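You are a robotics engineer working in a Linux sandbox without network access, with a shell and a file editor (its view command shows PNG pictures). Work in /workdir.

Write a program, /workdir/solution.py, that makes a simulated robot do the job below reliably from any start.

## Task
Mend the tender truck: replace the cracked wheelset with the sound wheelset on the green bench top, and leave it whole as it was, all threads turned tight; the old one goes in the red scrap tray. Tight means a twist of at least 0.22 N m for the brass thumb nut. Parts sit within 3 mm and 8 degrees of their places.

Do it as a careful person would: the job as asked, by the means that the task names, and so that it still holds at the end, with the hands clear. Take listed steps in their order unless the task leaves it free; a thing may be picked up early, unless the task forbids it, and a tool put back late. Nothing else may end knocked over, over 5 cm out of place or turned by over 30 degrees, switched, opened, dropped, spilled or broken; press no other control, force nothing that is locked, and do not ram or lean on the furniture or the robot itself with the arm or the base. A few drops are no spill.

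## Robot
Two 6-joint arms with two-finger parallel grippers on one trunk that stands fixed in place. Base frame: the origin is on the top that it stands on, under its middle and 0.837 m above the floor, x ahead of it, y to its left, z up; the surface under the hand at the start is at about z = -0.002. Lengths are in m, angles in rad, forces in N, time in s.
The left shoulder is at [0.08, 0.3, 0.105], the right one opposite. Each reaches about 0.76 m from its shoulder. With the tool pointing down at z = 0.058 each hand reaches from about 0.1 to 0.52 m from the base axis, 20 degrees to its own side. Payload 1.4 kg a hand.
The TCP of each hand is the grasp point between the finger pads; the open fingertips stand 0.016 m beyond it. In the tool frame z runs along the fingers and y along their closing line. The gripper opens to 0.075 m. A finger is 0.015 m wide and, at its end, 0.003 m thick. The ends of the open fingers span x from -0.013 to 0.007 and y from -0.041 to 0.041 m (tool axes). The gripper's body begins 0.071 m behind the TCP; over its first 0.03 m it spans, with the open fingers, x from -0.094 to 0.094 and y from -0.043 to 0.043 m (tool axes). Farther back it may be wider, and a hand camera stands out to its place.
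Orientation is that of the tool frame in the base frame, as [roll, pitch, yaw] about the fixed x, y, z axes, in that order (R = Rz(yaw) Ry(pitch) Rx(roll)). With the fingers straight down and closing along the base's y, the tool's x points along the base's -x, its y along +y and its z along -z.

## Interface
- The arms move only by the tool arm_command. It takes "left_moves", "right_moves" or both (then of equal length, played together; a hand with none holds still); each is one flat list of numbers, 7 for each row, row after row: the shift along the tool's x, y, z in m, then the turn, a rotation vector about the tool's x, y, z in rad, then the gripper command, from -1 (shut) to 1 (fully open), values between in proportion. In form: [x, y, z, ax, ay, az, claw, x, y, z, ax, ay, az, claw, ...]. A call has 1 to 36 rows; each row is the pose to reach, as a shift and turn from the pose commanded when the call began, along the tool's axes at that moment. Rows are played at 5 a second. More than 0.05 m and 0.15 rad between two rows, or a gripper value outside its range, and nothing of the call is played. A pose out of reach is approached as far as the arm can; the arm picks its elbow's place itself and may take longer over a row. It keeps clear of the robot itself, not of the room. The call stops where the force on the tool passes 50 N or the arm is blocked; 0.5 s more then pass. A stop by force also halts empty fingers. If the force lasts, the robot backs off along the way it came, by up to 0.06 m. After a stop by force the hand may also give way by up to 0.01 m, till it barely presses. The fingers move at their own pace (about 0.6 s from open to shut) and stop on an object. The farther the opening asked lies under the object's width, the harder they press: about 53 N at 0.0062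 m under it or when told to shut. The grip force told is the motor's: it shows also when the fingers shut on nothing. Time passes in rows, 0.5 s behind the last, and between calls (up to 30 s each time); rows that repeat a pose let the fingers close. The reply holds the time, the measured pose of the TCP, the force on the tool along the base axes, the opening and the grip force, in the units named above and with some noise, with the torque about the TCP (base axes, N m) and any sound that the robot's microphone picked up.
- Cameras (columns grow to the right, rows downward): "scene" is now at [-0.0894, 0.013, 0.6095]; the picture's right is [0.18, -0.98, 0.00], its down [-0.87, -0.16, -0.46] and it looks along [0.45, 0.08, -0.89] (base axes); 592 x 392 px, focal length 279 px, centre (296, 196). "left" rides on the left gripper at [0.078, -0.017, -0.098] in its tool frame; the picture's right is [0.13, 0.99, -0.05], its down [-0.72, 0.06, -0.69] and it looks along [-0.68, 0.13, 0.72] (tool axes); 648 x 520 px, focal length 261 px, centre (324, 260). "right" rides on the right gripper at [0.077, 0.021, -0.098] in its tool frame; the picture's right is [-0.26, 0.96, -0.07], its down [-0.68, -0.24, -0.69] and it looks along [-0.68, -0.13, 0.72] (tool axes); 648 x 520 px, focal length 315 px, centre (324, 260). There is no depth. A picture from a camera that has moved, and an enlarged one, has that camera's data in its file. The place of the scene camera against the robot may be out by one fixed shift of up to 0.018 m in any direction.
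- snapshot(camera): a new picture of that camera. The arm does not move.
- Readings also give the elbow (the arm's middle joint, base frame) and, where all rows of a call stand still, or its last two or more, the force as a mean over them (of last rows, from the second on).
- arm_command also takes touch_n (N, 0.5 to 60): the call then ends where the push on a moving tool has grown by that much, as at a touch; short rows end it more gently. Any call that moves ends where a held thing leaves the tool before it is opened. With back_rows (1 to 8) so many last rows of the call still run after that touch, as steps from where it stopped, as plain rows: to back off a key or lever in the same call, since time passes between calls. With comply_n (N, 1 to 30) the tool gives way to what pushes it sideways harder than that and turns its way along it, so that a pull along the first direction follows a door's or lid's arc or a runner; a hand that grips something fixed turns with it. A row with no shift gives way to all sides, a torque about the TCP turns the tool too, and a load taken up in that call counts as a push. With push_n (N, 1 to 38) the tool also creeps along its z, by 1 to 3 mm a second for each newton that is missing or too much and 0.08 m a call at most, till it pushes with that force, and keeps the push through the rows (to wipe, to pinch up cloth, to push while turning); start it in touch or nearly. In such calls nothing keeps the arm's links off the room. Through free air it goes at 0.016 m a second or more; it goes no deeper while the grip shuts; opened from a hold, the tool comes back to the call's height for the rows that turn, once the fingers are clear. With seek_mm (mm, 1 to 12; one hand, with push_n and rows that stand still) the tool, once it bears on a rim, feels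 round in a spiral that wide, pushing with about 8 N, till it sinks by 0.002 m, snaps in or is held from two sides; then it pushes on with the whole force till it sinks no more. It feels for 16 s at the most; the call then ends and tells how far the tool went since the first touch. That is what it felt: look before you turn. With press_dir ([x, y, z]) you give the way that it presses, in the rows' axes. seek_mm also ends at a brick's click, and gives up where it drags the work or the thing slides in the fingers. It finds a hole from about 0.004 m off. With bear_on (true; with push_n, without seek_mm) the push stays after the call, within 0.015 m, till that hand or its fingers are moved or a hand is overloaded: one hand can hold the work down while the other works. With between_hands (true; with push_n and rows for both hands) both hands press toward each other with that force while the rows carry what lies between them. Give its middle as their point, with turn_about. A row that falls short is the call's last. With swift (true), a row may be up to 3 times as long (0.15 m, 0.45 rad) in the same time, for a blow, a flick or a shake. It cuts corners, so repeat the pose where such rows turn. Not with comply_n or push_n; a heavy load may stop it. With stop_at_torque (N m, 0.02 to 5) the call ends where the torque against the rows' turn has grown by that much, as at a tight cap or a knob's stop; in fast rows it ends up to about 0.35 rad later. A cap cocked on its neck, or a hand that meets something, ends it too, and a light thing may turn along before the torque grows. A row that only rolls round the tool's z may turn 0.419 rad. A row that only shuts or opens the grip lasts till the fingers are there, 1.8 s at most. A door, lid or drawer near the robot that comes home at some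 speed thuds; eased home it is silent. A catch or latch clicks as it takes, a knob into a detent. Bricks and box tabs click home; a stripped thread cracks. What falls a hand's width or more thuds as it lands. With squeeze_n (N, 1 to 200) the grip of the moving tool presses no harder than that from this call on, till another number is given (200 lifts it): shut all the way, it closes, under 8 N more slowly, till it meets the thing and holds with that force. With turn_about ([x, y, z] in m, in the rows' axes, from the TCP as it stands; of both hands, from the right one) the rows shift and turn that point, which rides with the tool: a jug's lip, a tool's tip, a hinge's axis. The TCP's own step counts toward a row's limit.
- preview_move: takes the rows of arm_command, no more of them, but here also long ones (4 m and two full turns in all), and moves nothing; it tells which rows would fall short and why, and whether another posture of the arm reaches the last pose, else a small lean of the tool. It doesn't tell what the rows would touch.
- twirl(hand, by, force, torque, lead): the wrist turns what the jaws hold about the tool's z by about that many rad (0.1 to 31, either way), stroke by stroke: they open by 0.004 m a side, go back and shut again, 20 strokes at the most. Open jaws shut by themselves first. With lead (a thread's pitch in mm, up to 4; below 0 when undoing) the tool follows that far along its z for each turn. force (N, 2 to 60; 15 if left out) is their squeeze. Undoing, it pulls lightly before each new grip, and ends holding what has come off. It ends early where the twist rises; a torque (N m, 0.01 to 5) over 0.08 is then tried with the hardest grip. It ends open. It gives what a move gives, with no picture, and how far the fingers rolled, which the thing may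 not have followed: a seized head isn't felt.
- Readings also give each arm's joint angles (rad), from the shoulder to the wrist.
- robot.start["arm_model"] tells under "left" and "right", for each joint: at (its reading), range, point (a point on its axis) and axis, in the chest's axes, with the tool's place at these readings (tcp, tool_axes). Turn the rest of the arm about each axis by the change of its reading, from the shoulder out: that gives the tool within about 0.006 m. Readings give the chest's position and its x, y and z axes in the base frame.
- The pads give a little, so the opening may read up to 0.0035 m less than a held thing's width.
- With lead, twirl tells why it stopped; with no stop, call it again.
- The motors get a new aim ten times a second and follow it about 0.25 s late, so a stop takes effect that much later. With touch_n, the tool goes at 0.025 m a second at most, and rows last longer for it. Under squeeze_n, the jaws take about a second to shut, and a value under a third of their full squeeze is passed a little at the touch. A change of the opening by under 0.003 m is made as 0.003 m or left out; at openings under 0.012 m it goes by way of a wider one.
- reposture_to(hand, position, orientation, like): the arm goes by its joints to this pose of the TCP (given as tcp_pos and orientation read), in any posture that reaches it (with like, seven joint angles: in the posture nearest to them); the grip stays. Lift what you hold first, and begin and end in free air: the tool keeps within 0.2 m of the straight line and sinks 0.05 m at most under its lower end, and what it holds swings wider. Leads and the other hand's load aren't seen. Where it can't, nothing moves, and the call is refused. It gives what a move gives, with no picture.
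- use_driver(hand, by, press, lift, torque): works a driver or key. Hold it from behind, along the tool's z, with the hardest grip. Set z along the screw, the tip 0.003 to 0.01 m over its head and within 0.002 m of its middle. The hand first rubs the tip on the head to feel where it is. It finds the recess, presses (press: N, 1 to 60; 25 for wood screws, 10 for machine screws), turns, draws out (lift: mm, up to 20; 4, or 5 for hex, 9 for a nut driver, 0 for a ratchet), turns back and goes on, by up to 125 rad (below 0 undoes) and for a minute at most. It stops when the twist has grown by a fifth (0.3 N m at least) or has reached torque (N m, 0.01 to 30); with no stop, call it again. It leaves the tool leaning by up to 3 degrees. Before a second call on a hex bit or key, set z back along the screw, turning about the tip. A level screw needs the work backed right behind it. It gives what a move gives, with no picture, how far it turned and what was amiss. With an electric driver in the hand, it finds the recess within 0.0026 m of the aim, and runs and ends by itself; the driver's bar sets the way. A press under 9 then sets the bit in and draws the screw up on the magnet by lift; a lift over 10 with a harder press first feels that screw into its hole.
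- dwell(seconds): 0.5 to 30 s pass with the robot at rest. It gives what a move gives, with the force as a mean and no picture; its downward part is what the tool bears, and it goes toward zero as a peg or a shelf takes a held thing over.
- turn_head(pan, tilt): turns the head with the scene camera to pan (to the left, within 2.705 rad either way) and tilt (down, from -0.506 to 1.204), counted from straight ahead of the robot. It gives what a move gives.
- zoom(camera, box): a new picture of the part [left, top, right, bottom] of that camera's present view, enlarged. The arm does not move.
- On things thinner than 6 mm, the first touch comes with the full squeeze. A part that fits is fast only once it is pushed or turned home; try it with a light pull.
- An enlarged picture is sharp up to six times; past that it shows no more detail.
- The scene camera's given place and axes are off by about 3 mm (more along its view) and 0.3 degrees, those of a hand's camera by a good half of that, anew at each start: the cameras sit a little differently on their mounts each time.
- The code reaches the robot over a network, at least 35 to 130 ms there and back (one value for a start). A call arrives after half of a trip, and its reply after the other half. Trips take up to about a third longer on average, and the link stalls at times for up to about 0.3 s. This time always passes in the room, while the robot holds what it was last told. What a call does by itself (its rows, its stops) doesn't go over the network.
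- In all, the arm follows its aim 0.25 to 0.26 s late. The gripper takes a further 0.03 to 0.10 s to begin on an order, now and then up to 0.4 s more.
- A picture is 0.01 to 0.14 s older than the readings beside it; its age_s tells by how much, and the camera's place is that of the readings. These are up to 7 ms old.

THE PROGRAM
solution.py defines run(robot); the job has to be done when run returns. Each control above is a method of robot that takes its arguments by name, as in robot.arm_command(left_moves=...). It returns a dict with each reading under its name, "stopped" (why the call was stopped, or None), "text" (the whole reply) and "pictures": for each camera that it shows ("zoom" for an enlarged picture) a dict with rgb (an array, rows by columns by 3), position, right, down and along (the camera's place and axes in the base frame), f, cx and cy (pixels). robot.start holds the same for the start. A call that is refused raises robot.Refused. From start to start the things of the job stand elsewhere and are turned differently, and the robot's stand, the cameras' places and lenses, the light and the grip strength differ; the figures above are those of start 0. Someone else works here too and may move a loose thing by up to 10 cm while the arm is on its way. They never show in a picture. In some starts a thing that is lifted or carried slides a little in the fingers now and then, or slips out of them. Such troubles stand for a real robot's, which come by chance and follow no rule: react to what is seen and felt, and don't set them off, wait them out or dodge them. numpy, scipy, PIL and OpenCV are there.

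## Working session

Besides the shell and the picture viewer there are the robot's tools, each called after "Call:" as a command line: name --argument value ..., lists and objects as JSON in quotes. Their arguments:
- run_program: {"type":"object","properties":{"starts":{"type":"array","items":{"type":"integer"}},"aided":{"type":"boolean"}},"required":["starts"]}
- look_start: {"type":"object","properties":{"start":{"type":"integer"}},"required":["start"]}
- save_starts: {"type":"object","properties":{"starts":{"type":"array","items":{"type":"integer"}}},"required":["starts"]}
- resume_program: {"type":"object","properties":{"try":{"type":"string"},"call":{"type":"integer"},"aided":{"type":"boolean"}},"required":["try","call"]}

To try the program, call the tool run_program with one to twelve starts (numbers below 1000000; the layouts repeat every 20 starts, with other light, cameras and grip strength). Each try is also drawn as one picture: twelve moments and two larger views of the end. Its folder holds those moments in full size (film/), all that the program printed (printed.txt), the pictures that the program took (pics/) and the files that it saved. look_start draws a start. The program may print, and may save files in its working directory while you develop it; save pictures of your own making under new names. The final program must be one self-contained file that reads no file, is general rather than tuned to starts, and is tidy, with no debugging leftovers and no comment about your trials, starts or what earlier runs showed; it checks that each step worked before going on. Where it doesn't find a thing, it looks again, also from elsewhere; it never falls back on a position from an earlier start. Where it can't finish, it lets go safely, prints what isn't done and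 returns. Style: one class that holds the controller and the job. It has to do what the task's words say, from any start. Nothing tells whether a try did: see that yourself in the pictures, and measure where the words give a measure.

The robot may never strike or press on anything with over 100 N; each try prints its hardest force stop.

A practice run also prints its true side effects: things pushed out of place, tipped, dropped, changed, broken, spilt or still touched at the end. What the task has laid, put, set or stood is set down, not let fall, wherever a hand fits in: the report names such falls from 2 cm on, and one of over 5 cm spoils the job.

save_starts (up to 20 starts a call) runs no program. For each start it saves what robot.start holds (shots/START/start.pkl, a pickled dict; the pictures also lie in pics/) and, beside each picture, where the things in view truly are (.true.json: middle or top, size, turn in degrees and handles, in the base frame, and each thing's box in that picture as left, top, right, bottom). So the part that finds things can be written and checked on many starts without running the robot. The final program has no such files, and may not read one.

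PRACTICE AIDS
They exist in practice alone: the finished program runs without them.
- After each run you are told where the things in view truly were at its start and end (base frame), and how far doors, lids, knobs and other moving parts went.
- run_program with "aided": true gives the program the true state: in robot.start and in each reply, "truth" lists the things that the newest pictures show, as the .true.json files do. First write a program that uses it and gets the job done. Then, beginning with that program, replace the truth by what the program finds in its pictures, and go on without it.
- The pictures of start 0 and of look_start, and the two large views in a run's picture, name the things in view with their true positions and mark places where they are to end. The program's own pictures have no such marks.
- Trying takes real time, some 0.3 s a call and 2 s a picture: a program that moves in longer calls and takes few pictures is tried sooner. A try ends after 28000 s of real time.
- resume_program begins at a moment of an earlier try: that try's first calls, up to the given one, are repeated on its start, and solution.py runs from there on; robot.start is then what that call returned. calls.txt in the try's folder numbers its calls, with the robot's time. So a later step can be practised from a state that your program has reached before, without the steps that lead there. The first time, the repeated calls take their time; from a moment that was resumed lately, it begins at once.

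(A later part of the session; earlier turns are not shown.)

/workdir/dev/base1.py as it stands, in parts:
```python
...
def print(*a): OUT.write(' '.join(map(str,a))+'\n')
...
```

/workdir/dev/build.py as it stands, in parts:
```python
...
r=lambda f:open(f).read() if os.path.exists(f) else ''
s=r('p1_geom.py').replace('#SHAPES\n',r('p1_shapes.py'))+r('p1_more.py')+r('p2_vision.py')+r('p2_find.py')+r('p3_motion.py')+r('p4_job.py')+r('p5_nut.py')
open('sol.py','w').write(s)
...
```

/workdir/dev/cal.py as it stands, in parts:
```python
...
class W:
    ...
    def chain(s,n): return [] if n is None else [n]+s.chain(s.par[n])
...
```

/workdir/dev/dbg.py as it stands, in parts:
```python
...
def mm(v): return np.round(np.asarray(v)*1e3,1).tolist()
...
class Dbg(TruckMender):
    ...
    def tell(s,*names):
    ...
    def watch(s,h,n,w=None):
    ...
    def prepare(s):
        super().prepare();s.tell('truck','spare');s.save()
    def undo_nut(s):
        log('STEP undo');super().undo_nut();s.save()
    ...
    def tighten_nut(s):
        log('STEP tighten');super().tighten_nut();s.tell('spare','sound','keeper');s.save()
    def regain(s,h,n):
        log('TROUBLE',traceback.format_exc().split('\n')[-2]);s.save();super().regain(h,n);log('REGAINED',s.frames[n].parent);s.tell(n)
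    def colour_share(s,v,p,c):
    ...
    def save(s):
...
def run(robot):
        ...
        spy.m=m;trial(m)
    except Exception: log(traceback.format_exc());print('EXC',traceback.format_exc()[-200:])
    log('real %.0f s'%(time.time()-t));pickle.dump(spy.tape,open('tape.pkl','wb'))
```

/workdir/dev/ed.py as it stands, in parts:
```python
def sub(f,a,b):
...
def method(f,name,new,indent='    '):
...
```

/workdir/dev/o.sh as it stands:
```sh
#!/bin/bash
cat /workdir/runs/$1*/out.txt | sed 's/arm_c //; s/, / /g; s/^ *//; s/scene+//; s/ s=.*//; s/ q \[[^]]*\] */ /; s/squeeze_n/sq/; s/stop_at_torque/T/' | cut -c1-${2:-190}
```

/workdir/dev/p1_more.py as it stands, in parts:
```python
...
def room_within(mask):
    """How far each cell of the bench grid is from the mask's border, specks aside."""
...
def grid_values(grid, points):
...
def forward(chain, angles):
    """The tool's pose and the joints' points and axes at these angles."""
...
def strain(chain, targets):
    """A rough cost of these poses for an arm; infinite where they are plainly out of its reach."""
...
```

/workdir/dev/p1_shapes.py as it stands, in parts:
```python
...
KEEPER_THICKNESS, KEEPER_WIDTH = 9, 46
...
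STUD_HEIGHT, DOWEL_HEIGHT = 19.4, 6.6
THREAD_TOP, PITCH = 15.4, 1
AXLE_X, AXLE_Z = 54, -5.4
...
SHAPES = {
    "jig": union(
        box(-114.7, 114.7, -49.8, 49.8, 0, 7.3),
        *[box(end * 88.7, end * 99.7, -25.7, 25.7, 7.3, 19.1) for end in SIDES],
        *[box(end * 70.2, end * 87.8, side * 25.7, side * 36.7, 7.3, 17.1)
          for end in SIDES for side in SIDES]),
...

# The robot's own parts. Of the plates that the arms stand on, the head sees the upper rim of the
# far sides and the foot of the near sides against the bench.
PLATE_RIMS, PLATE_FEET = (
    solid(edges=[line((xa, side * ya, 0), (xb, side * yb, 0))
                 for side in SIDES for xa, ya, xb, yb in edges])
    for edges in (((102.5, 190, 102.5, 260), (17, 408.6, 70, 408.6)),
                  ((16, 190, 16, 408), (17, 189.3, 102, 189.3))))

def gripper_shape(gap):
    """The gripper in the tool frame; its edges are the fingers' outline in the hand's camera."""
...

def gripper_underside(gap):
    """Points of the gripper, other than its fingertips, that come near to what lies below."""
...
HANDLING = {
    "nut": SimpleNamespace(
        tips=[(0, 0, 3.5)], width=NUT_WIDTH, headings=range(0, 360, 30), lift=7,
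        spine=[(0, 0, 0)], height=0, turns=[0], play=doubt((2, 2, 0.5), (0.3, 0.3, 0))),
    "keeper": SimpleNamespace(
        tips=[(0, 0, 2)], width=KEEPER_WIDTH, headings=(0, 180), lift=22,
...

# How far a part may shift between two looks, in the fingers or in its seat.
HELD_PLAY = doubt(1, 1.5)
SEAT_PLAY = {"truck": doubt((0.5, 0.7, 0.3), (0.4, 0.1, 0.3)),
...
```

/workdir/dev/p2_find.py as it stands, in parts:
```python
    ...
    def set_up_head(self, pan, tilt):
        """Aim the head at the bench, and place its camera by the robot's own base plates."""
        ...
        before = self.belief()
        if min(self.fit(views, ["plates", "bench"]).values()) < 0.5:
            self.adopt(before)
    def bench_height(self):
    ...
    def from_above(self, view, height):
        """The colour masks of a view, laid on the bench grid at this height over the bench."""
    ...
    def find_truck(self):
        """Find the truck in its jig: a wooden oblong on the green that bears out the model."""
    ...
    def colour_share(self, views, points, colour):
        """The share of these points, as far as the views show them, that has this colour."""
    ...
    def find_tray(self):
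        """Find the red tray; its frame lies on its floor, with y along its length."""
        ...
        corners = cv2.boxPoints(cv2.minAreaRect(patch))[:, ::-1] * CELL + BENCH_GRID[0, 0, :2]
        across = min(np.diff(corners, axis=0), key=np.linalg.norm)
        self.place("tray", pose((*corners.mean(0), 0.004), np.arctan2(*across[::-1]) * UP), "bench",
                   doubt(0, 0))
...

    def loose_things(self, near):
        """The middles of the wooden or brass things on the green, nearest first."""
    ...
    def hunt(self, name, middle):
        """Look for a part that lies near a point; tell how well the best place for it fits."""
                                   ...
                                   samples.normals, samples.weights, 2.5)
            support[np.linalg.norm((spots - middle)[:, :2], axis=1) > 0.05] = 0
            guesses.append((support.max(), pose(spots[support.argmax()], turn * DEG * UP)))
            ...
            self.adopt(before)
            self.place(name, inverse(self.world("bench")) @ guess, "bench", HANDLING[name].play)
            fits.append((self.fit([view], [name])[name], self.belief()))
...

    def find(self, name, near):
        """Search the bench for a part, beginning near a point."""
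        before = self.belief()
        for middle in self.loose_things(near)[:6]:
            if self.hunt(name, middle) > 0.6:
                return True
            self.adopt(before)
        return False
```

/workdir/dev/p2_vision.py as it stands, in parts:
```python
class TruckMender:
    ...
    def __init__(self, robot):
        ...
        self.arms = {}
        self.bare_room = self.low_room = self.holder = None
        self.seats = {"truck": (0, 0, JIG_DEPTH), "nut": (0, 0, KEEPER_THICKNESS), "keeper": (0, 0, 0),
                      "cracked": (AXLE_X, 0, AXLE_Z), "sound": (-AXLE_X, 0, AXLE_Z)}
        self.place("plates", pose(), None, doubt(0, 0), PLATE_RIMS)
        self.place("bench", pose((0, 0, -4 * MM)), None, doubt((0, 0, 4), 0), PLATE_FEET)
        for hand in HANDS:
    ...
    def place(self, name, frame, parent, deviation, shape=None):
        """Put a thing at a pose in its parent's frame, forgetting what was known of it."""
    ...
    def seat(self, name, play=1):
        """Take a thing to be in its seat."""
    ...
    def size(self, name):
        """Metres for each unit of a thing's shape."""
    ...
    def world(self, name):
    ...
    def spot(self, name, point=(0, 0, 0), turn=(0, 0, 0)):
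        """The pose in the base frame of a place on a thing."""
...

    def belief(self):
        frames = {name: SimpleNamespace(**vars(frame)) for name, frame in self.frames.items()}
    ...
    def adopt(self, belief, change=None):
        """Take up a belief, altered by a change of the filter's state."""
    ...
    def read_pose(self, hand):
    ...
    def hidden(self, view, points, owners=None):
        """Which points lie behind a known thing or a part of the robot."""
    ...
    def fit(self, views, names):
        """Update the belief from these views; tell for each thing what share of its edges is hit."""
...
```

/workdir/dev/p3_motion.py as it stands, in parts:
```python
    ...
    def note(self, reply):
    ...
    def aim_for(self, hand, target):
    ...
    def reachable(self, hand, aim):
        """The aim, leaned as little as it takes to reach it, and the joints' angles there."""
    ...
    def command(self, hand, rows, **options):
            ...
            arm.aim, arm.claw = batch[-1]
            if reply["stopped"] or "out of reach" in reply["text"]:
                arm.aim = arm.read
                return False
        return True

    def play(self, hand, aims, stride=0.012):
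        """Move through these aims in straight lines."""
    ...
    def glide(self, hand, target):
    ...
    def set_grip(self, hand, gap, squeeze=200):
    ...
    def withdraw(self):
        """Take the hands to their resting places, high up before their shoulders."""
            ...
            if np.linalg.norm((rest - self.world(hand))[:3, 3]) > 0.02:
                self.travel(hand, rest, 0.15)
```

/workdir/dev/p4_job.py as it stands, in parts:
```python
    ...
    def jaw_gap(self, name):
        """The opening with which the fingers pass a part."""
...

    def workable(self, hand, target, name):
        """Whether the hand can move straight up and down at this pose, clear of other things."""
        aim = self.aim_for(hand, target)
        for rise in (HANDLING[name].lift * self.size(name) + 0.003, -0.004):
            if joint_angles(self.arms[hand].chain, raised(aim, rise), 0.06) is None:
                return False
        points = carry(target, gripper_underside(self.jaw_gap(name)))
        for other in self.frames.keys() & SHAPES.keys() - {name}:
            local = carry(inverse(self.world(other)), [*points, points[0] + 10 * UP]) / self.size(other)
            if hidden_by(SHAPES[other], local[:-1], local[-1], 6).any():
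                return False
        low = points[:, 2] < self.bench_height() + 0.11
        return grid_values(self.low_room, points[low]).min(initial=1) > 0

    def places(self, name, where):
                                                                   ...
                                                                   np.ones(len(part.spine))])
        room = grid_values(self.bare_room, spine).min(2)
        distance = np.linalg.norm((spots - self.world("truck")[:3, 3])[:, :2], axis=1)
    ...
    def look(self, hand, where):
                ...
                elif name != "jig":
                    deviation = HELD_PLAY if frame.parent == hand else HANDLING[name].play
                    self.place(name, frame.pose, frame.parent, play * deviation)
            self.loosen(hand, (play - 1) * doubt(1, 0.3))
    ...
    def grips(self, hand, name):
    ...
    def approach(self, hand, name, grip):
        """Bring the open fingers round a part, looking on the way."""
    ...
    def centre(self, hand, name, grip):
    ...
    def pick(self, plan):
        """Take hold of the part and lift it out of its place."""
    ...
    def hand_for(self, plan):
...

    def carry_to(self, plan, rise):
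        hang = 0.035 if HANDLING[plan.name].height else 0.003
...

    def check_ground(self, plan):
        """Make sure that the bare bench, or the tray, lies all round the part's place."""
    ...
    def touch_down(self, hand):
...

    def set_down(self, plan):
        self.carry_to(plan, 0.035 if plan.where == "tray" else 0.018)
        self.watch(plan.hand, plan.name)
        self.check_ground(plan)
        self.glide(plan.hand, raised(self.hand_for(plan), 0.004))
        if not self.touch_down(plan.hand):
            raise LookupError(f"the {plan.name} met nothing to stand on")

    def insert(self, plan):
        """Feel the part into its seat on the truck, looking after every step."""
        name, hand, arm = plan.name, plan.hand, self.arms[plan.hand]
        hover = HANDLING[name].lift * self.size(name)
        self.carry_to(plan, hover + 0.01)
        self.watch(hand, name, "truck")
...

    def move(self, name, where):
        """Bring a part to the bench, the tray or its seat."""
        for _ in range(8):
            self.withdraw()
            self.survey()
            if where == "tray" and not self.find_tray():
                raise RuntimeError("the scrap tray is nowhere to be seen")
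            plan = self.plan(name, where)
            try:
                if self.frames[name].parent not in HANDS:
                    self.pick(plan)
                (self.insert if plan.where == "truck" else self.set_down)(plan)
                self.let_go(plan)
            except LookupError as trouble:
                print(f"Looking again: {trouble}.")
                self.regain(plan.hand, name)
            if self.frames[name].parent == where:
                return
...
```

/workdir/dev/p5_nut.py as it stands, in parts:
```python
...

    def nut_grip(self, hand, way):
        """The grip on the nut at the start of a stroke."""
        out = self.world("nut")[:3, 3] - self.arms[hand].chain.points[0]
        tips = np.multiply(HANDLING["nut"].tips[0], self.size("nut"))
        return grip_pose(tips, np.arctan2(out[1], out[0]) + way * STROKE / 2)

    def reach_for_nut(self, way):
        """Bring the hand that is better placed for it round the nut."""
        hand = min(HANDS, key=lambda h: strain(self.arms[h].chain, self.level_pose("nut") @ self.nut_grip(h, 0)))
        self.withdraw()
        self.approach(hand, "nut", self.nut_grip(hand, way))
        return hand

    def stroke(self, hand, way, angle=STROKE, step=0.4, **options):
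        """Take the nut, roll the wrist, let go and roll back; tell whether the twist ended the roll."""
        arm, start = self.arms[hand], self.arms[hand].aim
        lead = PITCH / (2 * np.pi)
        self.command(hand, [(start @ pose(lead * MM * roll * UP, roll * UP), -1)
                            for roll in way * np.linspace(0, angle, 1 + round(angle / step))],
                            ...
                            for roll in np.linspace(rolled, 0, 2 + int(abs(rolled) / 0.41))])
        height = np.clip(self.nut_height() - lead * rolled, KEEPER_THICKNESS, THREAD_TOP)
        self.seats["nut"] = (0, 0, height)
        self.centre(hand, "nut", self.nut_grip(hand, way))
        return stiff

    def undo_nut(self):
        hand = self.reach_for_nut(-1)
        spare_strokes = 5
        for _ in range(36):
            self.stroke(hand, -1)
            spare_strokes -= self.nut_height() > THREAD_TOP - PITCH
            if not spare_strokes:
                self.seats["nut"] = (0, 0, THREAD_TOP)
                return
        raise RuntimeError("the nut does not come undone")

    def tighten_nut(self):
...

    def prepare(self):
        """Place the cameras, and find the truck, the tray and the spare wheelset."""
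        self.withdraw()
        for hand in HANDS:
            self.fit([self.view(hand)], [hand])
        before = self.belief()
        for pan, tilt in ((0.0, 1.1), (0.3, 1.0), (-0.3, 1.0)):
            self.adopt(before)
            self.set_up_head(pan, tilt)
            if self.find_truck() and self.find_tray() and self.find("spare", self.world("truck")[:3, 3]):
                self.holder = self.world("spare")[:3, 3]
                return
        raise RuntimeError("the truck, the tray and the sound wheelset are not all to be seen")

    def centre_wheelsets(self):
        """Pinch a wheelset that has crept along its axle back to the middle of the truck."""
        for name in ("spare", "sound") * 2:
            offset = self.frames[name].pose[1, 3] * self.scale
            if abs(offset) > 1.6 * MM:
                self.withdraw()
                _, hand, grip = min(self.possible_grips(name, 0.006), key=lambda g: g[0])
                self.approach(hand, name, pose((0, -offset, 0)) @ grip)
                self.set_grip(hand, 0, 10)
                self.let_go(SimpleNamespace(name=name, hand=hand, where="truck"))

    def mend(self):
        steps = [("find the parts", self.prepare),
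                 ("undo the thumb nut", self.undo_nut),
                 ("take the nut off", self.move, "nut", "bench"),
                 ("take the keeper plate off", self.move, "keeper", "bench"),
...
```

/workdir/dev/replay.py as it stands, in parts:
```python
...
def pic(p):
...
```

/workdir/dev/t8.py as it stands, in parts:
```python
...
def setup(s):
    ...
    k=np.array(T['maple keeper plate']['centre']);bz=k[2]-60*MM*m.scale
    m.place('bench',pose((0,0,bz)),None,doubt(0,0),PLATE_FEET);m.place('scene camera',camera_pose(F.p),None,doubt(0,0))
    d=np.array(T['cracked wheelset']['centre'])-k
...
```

View /workdir/runs/016_start9/film.png

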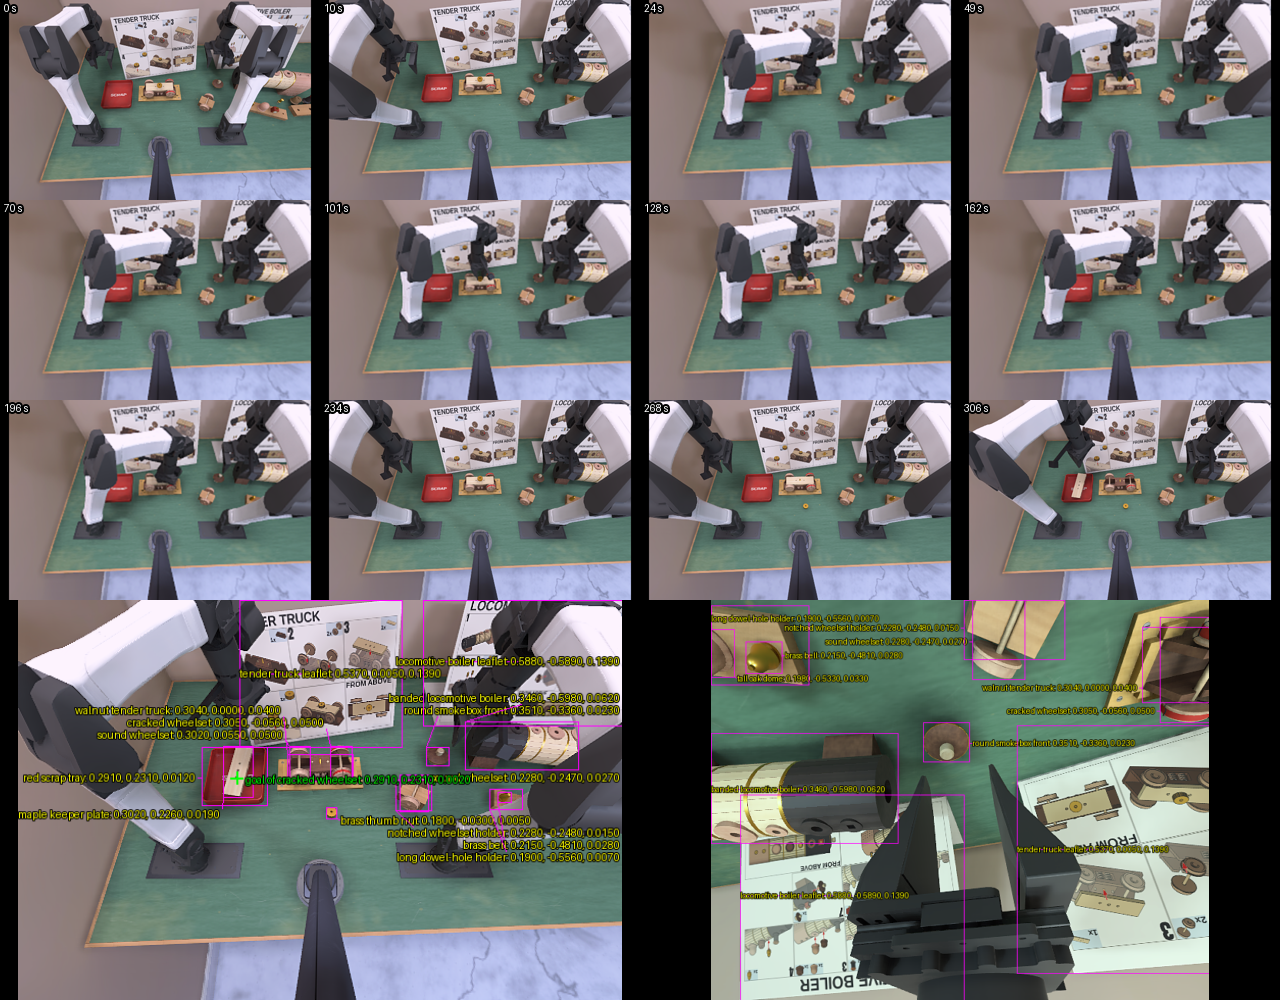

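```bash
cd /workdir && ls runs/016_start2/pics | grep png | head -9 | tr '\n' ' '; ls runs/016_start4/pics | grep png | sed -n '100,120p' | tr '\n' ' '; python3 dev/mont.py /tmp/a.png 3 0.8 $(for s in 2 6 13; do ls runs/016_start$s/pics/*scene.png | sed -n 3p; done) runs/016_start4/f168_0s.jpg runs/016_start4/f168_1r.jpg runs/016_start0/f221_1l.jpg; cd dev; ./o.sh 016_start10 420 | grep -A1 "^2[23] " ; ./o.sh 016_start7 | grep "^nut in truck" | awk '{printf "%s/%s ", $6,$14}' | tr -d ']'; echo; for s in 0 3 4 5 8 9 11; do ./o.sh 016_start$s | grep -B3 -A18 "STEP nut bench" | grep "^nut in truck" | awk '{printf "%s/%s ", $6,$14}' | tr -d ']'; ./o.sh 016_start$s | grep -B3 "STEP tighten" | grep "^nut in truck" | awk '{printf " back %s/%s ", $6,$14}' | tr -d ']'; ./o.sh 016_start$s | grep "^colour" | tail -n +3| tr '\n' ' '; echo; done
```

```text
000_left.png 000_right.png 000_scene.png 004_left.png 005_right.png 007_scene.png 008_zoom.png 009_zoom.png 010_scene.png 218_zoom.png 219_right.png 222_scene.png 223_scene.png 225_zoom.png 226_left.png 228_zoom.png 229_left.png 231_zoom.png 232_left.png 236_zoom.png 237_left.png 239_zoom.png 240_left.png 242_zoom.png 243_left.png 244_scene.png 245_left.png 254_zoom.png 255_left.png 257_scene.png 23 26s l n7 aim[360.3 21.0 92.1] {'sq': 200} at [357.2 22.7 93.0] F [-1.6 0.9 0.1] Tz -0.06 gap 26.9 52.6 ['left hand out of reach approached as far as the arm can: row 4 (row 4: joint 4 at its end (1 is at the shoulder); short by 0.003 m and 0.332 rad)']
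24 28s l n4 aim[360.3 21.0 91.7]  at [362.8 18.6 89.3] F [4.1 -5.7 3.1] Tz 0.03 gap 42.1 0.1 
9.1/0.064 8.9/0.064 8.7/0.064 8.7/0.064 8.8/0.064 9.1/0.064 9.4/0.065 9.8/0.065 10.2/0.066 10.5/0.066 11.0/0.066 11.3/0.067 11.7/0.067 12.1/0.067 12.6/0.068 12.9/0.068 13.3/0.068 13.6/0.069 13.6/0.069 14.0/0.069 14.2/0.069 14.2/0.069 14.2/0.069 14.2/0.069 14.2/0.069 14.2/0.069 14.2/0.069 14.2/0.069 14.1/0.069 14.1/0.069 14.3/0.069 14.3/0.069 14.2/0.069 14.2/0.069 14.2/0.069 14.2/0.069 14.2/0.069 14.2/0.069 14.3/0.069 14.3/0.069 14.4/0.069 14.3/0.069 14.2/0.069 
15.1/0.082 15.3/0.082 15.3/0.082 15.2/0.082  back 15.3/0.082 colour green 1.00 colour green 0.88 colour red 0.78 colour red 0.80 
15.2/0.072 15.4/0.072 15.2/0.072 15.2/0.072  back 15.4/0.072 colour green 0.94 colour green 0.86 colour red 0.88 
15.6/0.075 15.6/0.075 15.5/0.075 15.4/0.075  back 15.7/0.075 colour green 1.00 colour green 0.67 colour green 0.78 colour green 0.80 colour red 0.97 
14.9/0.081 15.4/0.081 15.3/0.081 15.4/0.081  back 15.4/0.081 colour green 1.00 colour green 0.84 colour red 0.89 
15.3/0.077 15.9/0.077 15.8/0.077 15.8/0.077 colour green 1.00 
14.9/0.078 15.3/0.078 15.2/0.078 15.2/0.078 colour green 0.88 colour green 0.62 
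14.8/0.071 15.2/0.071 15.2/0.071 15.1/0.071  back 15.0/0.071 colour green 1.00 colour green 0.64 colour green 0.78 colour green 0.80 colour red 0.89 
```

View /tmp/a.png

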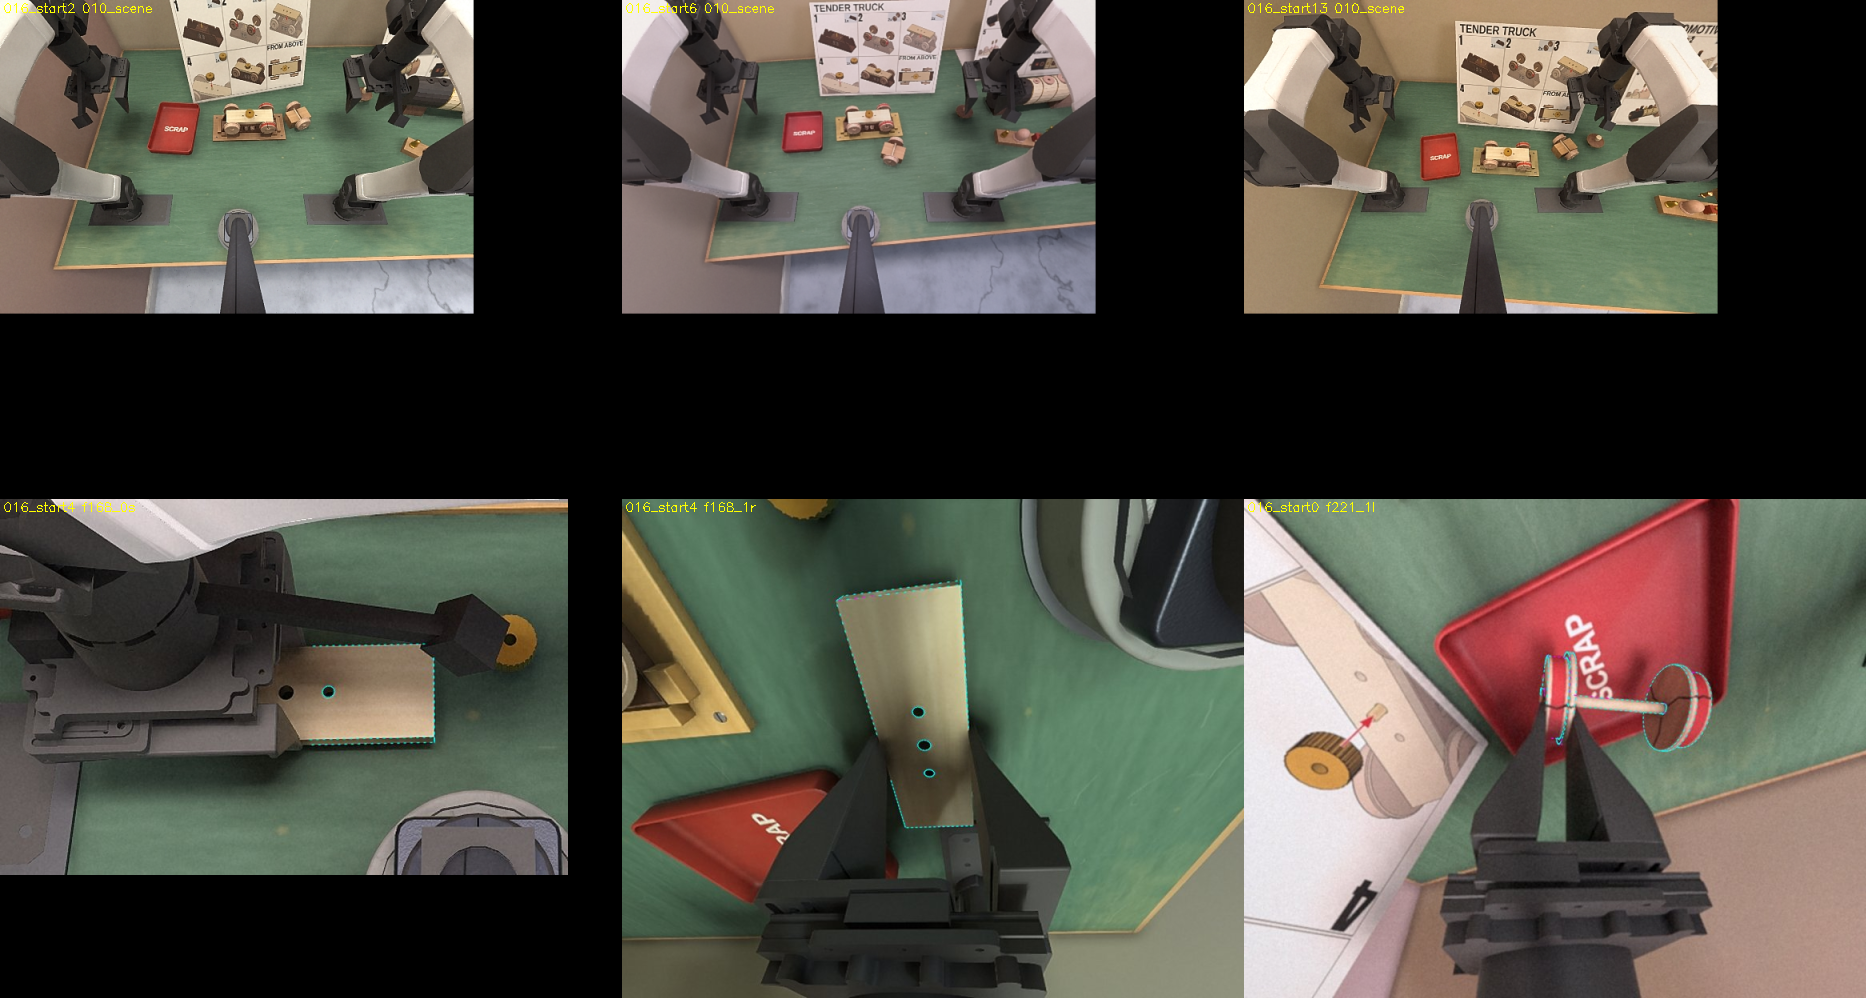

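```bash
cd /workdir/dev
grep -E "^(16|19|22|23|24|25|28|30|31) " ../runs/016_start10/out.txt | cut -c1-170; grep -m3 "hand err" ../runs/016_start10/out.txt; grep "nut in left" ../runs/016_start10/out.txt | sed -n '4,8p'
cat > t9.py <<'E'
exec(open('/workdir/dev/t8.py').read().split("if __name__")[0])
T=load('016_start10');m=fresh(T);a=m.arms['left'];print(a.chain.points.round(4),a.chain.axes.round(3),a.chain.tool.round(4),a.chain.limits)
for i in (19,22,23,24):
    r=T[i][2]
    if 'left_tcp_pos' in r:m.reading=r;print(i,np.array(r['left_joint angles'])[a.chain.used],joint_angles(a.chain,m.read_pose('left'),-.3).round(3))
for s in range(20):
    m,_=setup(s);print(s,[joint_angles(m.arms[h].chain,m.level_pose('nut')@m.nut_grip(h,0),-.5)[3].round(2).item() for h in HANDS],end=' ')
E
OMP_NUM_THREADS=1 python3 t9.py
```

```text
23 26s arm_c l n7 aim[360.3, 21.0, 92.1] {'squeeze_n': 200} at [357.2, 22.7, 93.0] F [-1.6, 0.9, 0.1] Tz -0.06 gap 26.9 52.6 q [1.54, -0.39]  ['left hand out of reach, ap
24 28s arm_c l n4 aim[360.3, 21.0, 91.7]  at [362.8, 18.6, 89.3] F [4.1, -5.7, 3.1] Tz 0.03 gap 42.1 0.1 q [1.45, -1.18]  
25 30s arm_c l n9 aim[360.0, 20.0, 92.5]  at [361.7, 20.8, 89.5] F [-5.7, 5.5, -3.1] Tz 0.01 gap 42.1 0.1 q [1.46, -1.19]  
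28 34s arm_c l n9 aim[358.2, 20.1, 94.5]  at [359.8, 20.6, 91.6] F [-1.5, 1.6, -0.2] Tz -0.05 gap 42.1 0.1 q [1.47, -1.18]  
31 36s arm_c l n7 aim[358.2, 20.0, 94.8] {'squeeze_n': 200} at [357.9, 22.0, 92.8] F [-3.1, 4.6, -0.3] Tz 0.0 gap 26.2 53.2 q [1.53, -0.51]  ['left hand out of reach, app
    nut in left [10.2, 3.6, 60.7] [3.5, 3.4, -23.4] hand err [-9.7, -6.8, 0.1] [-2.3, -1.6, 3.9]
    nut in left [2.4, 0.2, 43.0] [2.2, 1.4, -28.0] hand err [-10.7, -7.4, -0.1] [-2.4, -1.8, 3.7]
    nut in left [-0.9, -0.1, 18.7] [0.0, -0.2, -28.0] hand err [-10.6, -6.7, -0.6] [-2.2, -2.2, 3.6]
    nut in left [-0.6, -2.3, 16.9] [-0.4, 0.5, -26.8] hand err [-10.0, -7.0, -0.5] [-2.2, -2.2, 3.7]
    nut in left [-0.2, -0.6, 18.6] [-0.5, 0.5, -27.0] hand err [-9.8, -6.5, -0.7] [-2.2, -2.1, 3.8]
    nut in left [2.4, 0.5, 18.8] [-0.8, 0.4, -27.2] hand err [-10.1, -7.0, -1.0] [-2.1, -1.9, 3.8]
    nut in left [0.9, -0.3, 18.3] [-0.4, 0.3, -27.1] hand err [-10.1, -7.0, -0.7] [-2.2, -1.9, 3.8]
    nut in left [0.7, -0.2, 19.0] [-0.3, 0.5, -27.1] hand err [-10.0, -6.8, -0.9] [-2.2, -1.9, 3.8]
[[0.06   0.2999 0.0643]
 [0.08   0.2997 0.1052]
 [0.1918 0.2988 0.3444]
 [0.4436 0.2968 0.359 ]
 [0.4813 0.2966 0.284 ]
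 [0.441  0.2967 0.2497]] [[ 0.     0.    -1.   ]
 [ 0.008  1.     0.   ]
 [ 0.008  1.     0.   ]
 [ 0.008  1.     0.   ]
 [ 1.    -0.008 -0.024]
 [ 0.024  0.004  1.   ]] [[-0.9997  0.0015 -0.0237  0.3939]
 [ 0.0016  1.     -0.0043  0.2962]
 [ 0.0237 -0.0043 -0.9997  0.1198]
 [ 0.      0.      0.      1.    ]] [[-2.58309  3.01942]
 [-1.53589  2.05949]
 [ 0.03491  3.05433]
 [-1.53589  1.53589]
 [ 0.03491  3.10669]
 [-2.05949  2.05949]]
23 [ 0.799  0.794  0.855  1.538  1.59  -0.393] [ 0.8    0.794  0.855  1.537  1.591 -0.391]
24 [ 0.845  0.684  1.049  1.45   1.564 -1.18 ] [ 0.844  0.684  1.051  1.449  1.564 -1.178]
0 [1.35, 1.45] 1 [1.42, 1.23] 2 [1.6, 1.35] 3 [1.44, 1.28] 4 [1.33, 1.23] 5 [1.27, 1.33] 6 [1.54, 1.36] 7 [1.24, 1.27] Traceback (most recent call last):
  File "/workdir/dev/t9.py", line 7, in <module>
    m,_=setup(s);print(s,[joint_angles(m.arms[h].chain,m.level_pose('nut')@m.nut_grip(h,0),-.5)[3].round(2).item() for h in HANDS],end=' ')
                          ~~~~~~~~~~~~~~~~~~~~~~~~~~~~~~~~~~~~~~~~~~~~~~~~~~~~~~~~~~~~~~~~~~~~~^^^
TypeError: 'NoneType' object is not subscriptable
```

```bash
cd /workdir/dev
python3 - <<'E'
from ed import *
# ---- bench height is free; plates only place the head camera
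s=open('p1_shapes.py').read();i=s.index("# The robot's own parts.");j=s.index("def gripper_shape")
s=s[:i]+'''# The robot's own parts: the plates that its arms stand on, and its grippers.
PLATES = solid(edges=[line((xa, side * ya, 0), (xb, side * yb, 0)) for side in SIDES
                      for xa, ya, xb, yb in ((102.5, 190, 102.5, 260), (17, 408.6, 70, 408.6),
                                             (16, 190, 16, 408), (17, 189.3, 102, 189.3))])


'''+s[j:]
s=s.replace("THREAD_TOP, PITCH = 15.4, 1","PITCH = 1").replace('''# How far a part may shift between two looks, in the fingers or in its seat.
HELD_PLAY = doubt(1, 1.5)''','''# How far a part may be off between two looks: in the fingers, where it was found, or in its seat.
HELD_PLAY, FOUND_PLAY = doubt(1, 1.5), doubt((3, 3, 4), 3)''')
open('p1_shapes.py','w').write(s)
sub('p2_vision.py','''doubt(0, 0), PLATE_RIMS)
        self.place("bench", pose((0, 0, -4 * MM)), None, doubt((0, 0, 4), 0), PLATE_FEET)''','''doubt(0, 0), PLATES)
        self.place("bench", pose((0, 0, -4 * MM)), None, doubt((0, 0, 4), 0))''')
sub('p2_vision.py',"self.bare_room = self.low_room = self.holder = None","self.bare_room = self.low_room = np.zeros(BENCH_GRID.shape[:2])\n        self.holder = self.tray_size = None")
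sub('p2_find.py','min(self.fit(views, ["plates", "bench"]).values()) < 0.5','self.fit(views, ["plates"])["plates"] < 0.5')
sub('t8.py',",PLATE_FEET","")
method('p2_vision.py','attach','')
sub('p2_vision.py','''    def belief(self):''','''    def rim_points(self, name):
        return carry(self.world(name), SHAPES[name].edges[:, :3] * self.size(name))

    def things(self, but=None):
        """The known things of the job that no hand holds."""
        return [name for name, frame in self.frames.items()
                if name in SHAPES and name != but and frame.parent not in HANDS]

    def covered(self, points, but, margin):
        """Which points lie in or under a known thing that is grown by the margin."""
        under = np.zeros(len(points), bool)
        for name in self.things(but):
            local = carry(inverse(self.world(name)), [*points, points[0] + 10 * UP]) / self.size(name)
            under |= hidden_by(SHAPES[name], local[:-1], local[-1], margin)
        return under

    def belief(self):''')
method('p1_more.py','grid_values','''
def grid_cells(points):
    """The indices of these points in the bench grid."""
    cells = np.round((points - BENCH_GRID[0, 0])[..., :2] / CELL).astype(int)
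    return tuple(np.moveaxis(cells.clip(0, np.array(BENCH_GRID.shape[:2]) - 1), -1, 0))


def disc(radius):
    return cv2.getStructuringElement(cv2.MORPH_ELLIPSE, (1 + 2 * round(radius / CELL),) * 2)
''','')
sub('p4_job.py','grid_values(self.bare_room, spine)','self.bare_room[grid_cells(spine)]')
method('p4_job.py','workable','''
    def workable(self, hand, target, name):
        """Whether the hand can move straight up and down at this pose, clear of other things."""
        points = carry(target, gripper_underside(self.jaw_gap(name)))
        heights = points[:, 2] - self.bench_height()
        if heights.min() < 0.004 or not self.low_room[grid_cells(points[heights < 0.11])].all():
            return False
        aim = self.aim_for(hand, target)
        for rise in (HANDLING[name].lift * self.size(name) + 0.003, -0.004):
            if joint_angles(self.arms[hand].chain, raised(aim, rise), 0.06) is None:
                return False
        return not self.covered(points, name, 6).any()
''')
# ---- travel
method('p3_motion.py','travel','''
    def clearances(self, hand, aims):
        """How high above what stands on the bench the hand and its load are at each aim."""
        ground = np.float32(self.bench_height() + 0.036 * (self.bare_room == 0))
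        for name in self.things():
            points = self.rim_points(name)
            np.maximum.at(ground, grid_cells(points), points[:, 2])
        ground = cv2.dilate(ground, disc(0.015))
        true, read = self.world(hand), self.arms[hand].read
        load = [self.rim_points(name) for name in self.held(hand)]
        tips = [(0, side * 0.035, FINGERTIP) for side in (-1, 0, 1)]
        points = np.vstack([*load, carry(true, tips), carry(true, gripper_underside(0.06))]) - true[:3, 3]
        paths = [points @ (aim @ inverse(read))[:3, :3].T + (aim + true - read)[:3, 3] for aim in aims]
        return np.array([(path[:, 2] - ground[grid_cells(path)]).min() for path in paths])

    def travel(self, hand, target):
        """Go to the target over what is in the way: well above it, or low with a part in hand."""
        arm = self.arms[hand]
        (start, first), (end, last) = (self.reachable(hand, aim)
                                       for aim in (arm.aim, self.aim_for(hand, target)))
        count = 2 + int(max(np.abs(last - first).max() / 0.1, np.linalg.norm((end - start)[:2, 3]) / 0.014))
        aims = [pose(point, forward(arm.chain, angles)[0][:3, :3]) for point, angles
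                in zip(np.linspace(start[:3, 3], end[:3, 3], count), np.linspace(first, last, count))]
        heights = np.linspace(start[2, 3], end[2, 3], count)
        margin, lowest = (0.012, 0) if self.held(hand) else (0.03, 0.11)
        needed = (heights - self.clearances(hand, aims) + margin).clip(lowest)
        needed = np.minimum(np.maximum.accumulate(needed), np.maximum.accumulate(needed[::-1])[::-1])
        lifts = np.maximum(needed, heights.min()) - heights
        aims = [self.reachable(hand, raised(aim, lift))[0]
                for aim, lift in zip(aims, lifts if self.held(hand) else lifts.clip(0))]
        if not self.play(hand, [*aims, end], 0.02):
            raise LookupError(f"the {hand} hand was held up on its way")
''')
sub('p3_motion.py','self.travel(hand, rest, 0.15)','self.travel(hand, rest)')
sub('p3_motion.py','''            if reply["stopped"] or "out of reach" in reply["text"]:
                arm.aim = arm.read
''','''            if reply["stopped"] or "out of reach" in reply["text"]:
                arm.aim = arm.read
                if self.held(hand) and "left the tool" in reply["text"]:
                    raise LookupError(f"the {self.held(hand)[0]} has slipped out of the fingers")
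''')
sub('p2_vision.py','''    def covered(self''','''    def held(self, hand):
        return [name for name, frame in self.frames.items() if name in SHAPES and frame.parent == hand]

    def covered(self''')
method('p4_job.py','carry_to','')
sub('p4_job.py','self.carry_to(plan, hover + 0.01)','self.travel(hand, raised(self.hand_for(plan), hover + 0.008))')
method('p4_job.py','check_ground','''
    def over_tray(self, hand):
        """Whether the tray still lies all round the middle that it had."""
        ring = carry(self.world("tray"), spokes(UP, 0.42, 48) * (*self.tray_size, 0))
        views = [self.view("scene"), self.view(hand)]
        return self.colour_share(views, ring, "green") < 0.1
''')
method('p4_job.py','set_down','''
    def set_down(self, plan):
        self.travel(plan.hand, raised(self.hand_for(plan), 0.035 if plan.where == "tray" else 0.014))
        self.watch(plan.hand, plan.name)
        if plan.where == "tray" and not self.over_tray(plan.hand):
            raise LookupError("the tray is not where it was")
        self.glide(plan.hand, raised(self.hand_for(plan), 0.004))
        if not self.touch_down(plan.hand):
            raise LookupError(f"the {plan.name} met nothing to stand on")
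''')
sub('p2_find.py','''        across = min(np.diff(corners, axis=0), key=np.linalg.norm)
''','''        across, along = sorted(np.diff(corners[:3], axis=0), key=np.linalg.norm)
        self.tray_size = np.linalg.norm([across, along], axis=1)
''')
sub('p4_job.py','''                    deviation = HELD_PLAY if frame.parent == hand else HANDLING[name].play
''','''                    deviation = {hand: HELD_PLAY, None: FOUND_PLAY}.get(frame.parent, HANDLING[name].play)
''')
# ---- finding
method('p2_find.py','survey','''
    def explained(self, view, height):
        """Which cells of the bench grid, at this height, the view shows known things in front of."""
        coarse = BENCH_GRID[2::4, 2::4] + (self.bench_height() + height) * UP
        known = self.hidden(view, coarse.reshape(-1, 3)).reshape(coarse.shape[:2])
        return np.kron(cv2.dilate(np.uint8(known), np.ones((3, 3), np.uint8)), np.ones((4, 4))) > 0

    def survey(self):
        """Map where the bench is bare, and where nothing stands on it that may be tall."""
        view = self.view("scene")
        floor = self.from_above(view, 0)
        tray = cv2.dilate(np.uint8(floor.red), disc(0.012)) > 0
        plates = (np.abs(BENCH_GRID[..., :2]) < (0.12, 0.42)).all(2)
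        holder = np.linalg.norm(BENCH_GRID - self.holder, axis=2) < 0.075
        self.bare_room = room_within(floor.green)
        self.low_room = room_within(floor.green | tray | plates | holder | self.explained(view, 0))
''')
method('p2_find.py','loose_things','''
    def loose_things(self, name):
        """Where there is enough unexplained wood or brass amid the green for this part."""
        view = self.view("scene")
        floor, known = self.from_above(view, 0), self.explained(view, 0)
        radius = 0.014 if name == "nut" else 0.04
        core, around = (np.float32(disc(r)) / disc(r).sum() for r in (radius, 0.07))
        scores = cv2.filter2D(np.float32(floor.warm & ~known), -1, core)
        open_ground = cv2.filter2D(np.float32(floor.green | known), -1, around)
        scores = np.where((scores > 0.15) & (open_ground > 0.35), scores + open_ground, 0)
        middles = []
        while scores.any():
            middles.append(BENCH_GRID[np.unravel_index(scores.argmax(), scores.shape)])
            scores[np.linalg.norm(BENCH_GRID - middles[-1], axis=2) < 0.06] = 0
        return [middle + self.bench_height() * UP for middle in middles]
''')
sub('p2_find.py','support[np.linalg.norm((spots - middle)[:, :2], axis=1) > 0.05] = 0','support[np.linalg.norm((spots - middle)[:, :2], axis=1) > 0.07] = 0')
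sub('p2_find.py','self.place(name, inverse(self.world("bench")) @ guess, "bench", HANDLING[name].play)','self.place(name, guess, None, HANDLING[name].play)')
method('p2_find.py','find','''
    def find(self, name, near):
        """Search the bench for a part, beginning near a point."""
        self.place(name, pose(near - UP), None, doubt(0, 0))
        before = self.belief()
        for middle in sorted(self.loose_things(name), key=lambda m: np.linalg.norm(m - near))[:12]:
            if self.hunt(name, middle) > 0.6:
                return True
            self.adopt(before)
        return False
''')
method('p4_job.py','regain','''
    def regain(self, name):
        """Find a part again, with the hands out of the way, unless it still is in the fingers."""
        hand = self.frames[name].parent
        if hand in HANDS and self.grips(hand, name):
            return
        near = self.world(name)[:3, 3]
        self.place(name, self.world(name), None, doubt(0, 0))
        for hand, arm in self.arms.items():
            if arm.claw == -1:
                self.set_grip(hand, self.reading[hand + "_finger_gap"] + 0.014)
        self.withdraw()
        self.seat(name, 2)
        close = self.view("scene", self.spot("truck")[:3, 3], 0.27)
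        if self.fit([close], [name])[name] < 0.65 and not self.find(name, near):
            raise RuntimeError(f"the {name} is nowhere to be seen")
''')
method('p4_job.py','move','''
    def move(self, name, where):
        """Bring a part to the bench, the tray or its seat, by way of the bench if need be."""
        for _ in range(4):
            if self.frames[name].parent == where:
                return
            self.withdraw()
            self.survey()
            if where == "tray" and not self.find_tray():
                raise RuntimeError("the scrap tray is nowhere to be seen")
            plan = self.plan(name, where)
            if self.frames[name].parent not in HANDS:
                self.pick(plan)
            (self.insert if plan.where == "truck" else self.set_down)(plan)
            self.let_go(plan)
        raise RuntimeError(f"the {name} cannot be brought to the {where}")
''')
# ---- nut
method('p5_nut.py','nut_grip','''
    def nut_grip(self, hand, way):
        """The grip on the nut at the start of a stroke, tilted as far as the arm's reach asks."""
        chain, nut = self.arms[hand].chain, self.level_pose("nut")
        x, y, _ = nut[:3, 3] - chain.points[0]
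        tips = np.multiply(HANDLING["nut"].tips[0], self.size("nut"))
        for tilt in np.arange(0, 8, 0.5) * DEG:
            midway = grip_pose(tips, np.arctan2(y, x), tilt)
            if joint_angles(chain, raised(self.aim_for(hand, nut @ midway), 0.003)) is not None:
                break
        return midway @ pose(turn=-way * STROKE / 2 * UP)
''')
method('p5_nut.py','reach_for_nut','''
    def reach_for_nut(self, way):
        """Bring the hand that is better placed for it round the nut."""
        def cost(hand):
            grip = self.nut_grip(hand, 0)
            return strain(self.arms[hand].chain, self.level_pose("nut") @ grip) + 30 * np.hypot(*grip[:2, 2])

        hand = min(HANDS, key=cost)
        self.withdraw()
        self.approach(hand, "nut", self.nut_grip(hand, way))
        return hand
''')
sub('p5_nut.py','''        height = np.clip(self.nut_height() - lead * rolled, KEEPER_THICKNESS, THREAD_TOP)
        self.seats["nut"] = (0, 0, height)
        self.centre(hand, "nut", self.nut_grip(hand, way))
''','''        self.seats["nut"] = (0, 0, max(self.nut_height() - lead * rolled, KEEPER_THICKNESS))
        self.centre(hand, "nut", self.nut_grip(hand, way))
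        self.seats["nut"] = (0, 0, self.nut_height())
''')
method('p5_nut.py','undo_nut','''
    def undo_nut(self):
        """Turn the nut back until it climbs no more."""
        hand, heights = self.reach_for_nut(-1), [0, 0, 0]
        for _ in range(36):
            self.stroke(hand, -1)
            heights.append(self.nut_height())
            if KEEPER_THICKNESS + 3 * PITCH < heights[-1] < heights[-4] + 0.4 * PITCH:
                return
        raise RuntimeError("the nut does not come undone")
''')
method('p5_nut.py','prepare','''
    def prepare(self):
        """Place the cameras, and find the truck, the tray and the spare wheelset."""
        self.withdraw()
        for hand in HANDS:
            self.fit([self.view(hand)], [hand])
        before = self.belief()
        for pan, tilt in ((0.0, 1.1), (0.3, 1.0), (-0.3, 1.0)):
            self.adopt(before)
            self.set_up_head(pan, tilt)
            if self.find_truck() and self.find_tray() and self.find("spare", self.world("cracked")[:3, 3]):
                break
        else:
            raise RuntimeError("the truck, the tray and the sound wheelset are not all to be seen")
        self.holder = self.world("spare")[:3, 3]
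        for hand in HANDS:
            self.travel(hand, raised(self.level_pose("nut") @ self.nut_grip(hand, 0), 0.045))
            self.watch(hand, "keeper")
            self.withdraw()

    def take_nut_off(self):
        if self.frames["nut"].parent == "truck":
            self.undo_nut()
        self.move("nut", "bench")

    def put_nut_on(self):
        self.move("nut", "truck")
        self.tighten_nut()
''')
method('p5_nut.py','mend','''
    def persist(self, name, step):
        """Do a step with a part; where something is not as expected, find the part and start over."""
        for _ in range(8):
            try:
                return step()
            except LookupError as trouble:
                print(f"Looking again: {trouble}.")
                self.regain(name)
        raise RuntimeError(f"there is no getting on with the {name}")

    def mend(self):
        self.prepare()
        steps = [("take the thumb nut off", "nut", self.take_nut_off),
                 ("take the keeper plate off", "keeper", lambda: self.move("keeper", "bench")),
                 ("scrap the cracked wheelset", "cracked", lambda: self.move("cracked", "tray")),
                 ("fit the sound wheelset", "spare", lambda: self.move("spare", "truck")),
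                 ("put the keeper plate back", "keeper", lambda: self.move("keeper", "truck")),
                 ("put the nut on and tighten it", "nut", self.put_nut_on),
                 ("centre the wheelsets", "spare", self.centre_wheelsets)]
        for _, name, step in steps:
            self.persist(name, step)
        self.withdraw()
        print("The truck is mended.")
''')
sub('dbg.py',"def regain(s,h,n):","def regain(s,n):");sub('dbg.py',"super().regain(h,n)","super().regain(n)")
sub('dbg.py',"print('EXC',traceback.format_exc()[-200:])","print('EXC',traceback.format_exc().split('\\n')[-2])")
sub('dbg.py',"s.tell('truck','spare');s.save()","s.view('scene');s.tell('truck','spare');s.save()")
sub('sm.py',"'heard: (\\w+)'","'heard:'")
E
python3 build.py dbg.py xa.py
cat > t10.py <<'E'
exec(open('/workdir/dev/replay.py').read())
Dbg.DRAW=False
log=lambda *a:None
for s in (2,6,13,0,3,4,5,7,8,9,10,11):
    T=load('016_start%d'%s);m=fresh(T);m.note(T[2][2])
    seq=iter([i for i in range(6,14)])
    def nxt(**k):
        r=T[next(seq)][2];return {'pictures':{c:pic(p) for c,p in r['pictures'].items()}}
    m.robot.zoom=m.robot.snapshot=nxt;m.robot.turn_head=lambda **k:T[5][2]
    m.set_up_head(0,1.1);m.find_truck();m.find_tray();near=m.world('cracked')[:3,3]
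    L=sorted(m.loose_things('spare'),key=lambda p:np.linalg.norm(p-near))
    tr=[t['centre'] for t in T[12][2]['truth'] if t['name']=='sound wheelset' and t['centre'][2]<.038][0]
    d=[np.linalg.norm((p-tr)[:2]) for p in L];t=[t for t in T[12][2]['truth'] if 'tray' in t['name']][1];print(s,len(L),np.argmin(d),mm(min(d)),'tray',mm(m.tray_size),t['size'],mm(m.world('tray')[:3,3]-t['centre']))
E
OMP_NUM_THREADS=1 python3 t10.py;  ./o.sh 016_start13 | grep "^fit.*spare" | tr '\n' ' ' | sed 's/fit//g; s/scene spare//g' | cut -c1-400; python3 mont.py /tmp/a.png 2 0.8 ../runs/016_start13/f013_0s.jpg ../runs/016_start9/f013_0s.jpg
```

```text
2 47 2 12.7 tray [143.5, 200.8] [0.138, 0.19, 0.028] [4.2, 2.5, -10.8]
6 40 2 7.9 tray [133.6, 161.7] [0.131, 0.153, 0.028] [2.6, 1.8, -8.5]
13 64 6 2.5 tray [137.2, 190.4] [0.141, 0.181, 0.028] [3.2, -2.0, -10.1]
0 25 3 11.4 tray [149.5, 198.5] [0.142, 0.189, 0.028] [5.0, 3.3, -10.7]
3 42 2 3.2 tray [159.7, 191.6] [0.155, 0.184, 0.027] [-0.7, 0.5, -4.1]
4 47 4 5.3 tray [136.7, 169.4] [0.136, 0.164, 0.022] [0.7, 0.8, -7.4]
5 29 4 13.5 tray [155.0, 170.0] [0.149, 0.164, 0.023] [4.5, 3.5, -10.2]
7 31 4 10.4 tray [140.0, 162.5] [0.14, 0.159, 0.026] [1.2, 1.0, -7.0]
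8 61 7 10.7 tray [119.8, 159.8] [0.126, 0.163, 0.022] [-2.7, -3.3, -9.5]
@13 =0.40 @13 =0.40 @13 =0.41 @14 =0.26 @14 =0.23 @14 =0.24 @15 =0.26 @15 =0.21 @15 =0.25 @24 =0.30 @24 =0.40 @24 =0.40 @25 =0.47 @25 =0.39 @25 =0.40 @26 =0.22 @26 =0.23 @26 =0.24 @27 =0.21 @27 =0.21 @27 =0.20 @36 =0.47 @36 =0.41 @36 =0.41 @37 =0.37 @37 =0.37 @37 =0.35 @38 =0.30 @38 =0.34 @38 =0.24 Traceback (most recent call last):
  File "/workdir/dev/t10.py", line 10, in <module>
    m.set_up_head(0,1.1);m.find_truck();m.find_tray();near=m.world('cracked')[:3,3]
                         ~~~~~~~~~~~~^^
  File "<string>", line 771, in find_truck
  File "<string>", line 587, in view
  File "/workdir/dev/t10.py", line 8, in nxt
    r=T[next(seq)][2];return {'pictures':{c:pic(p) for c,p in r['pictures'].items()}}
        ~~~~^^^^^
StopIteration
```

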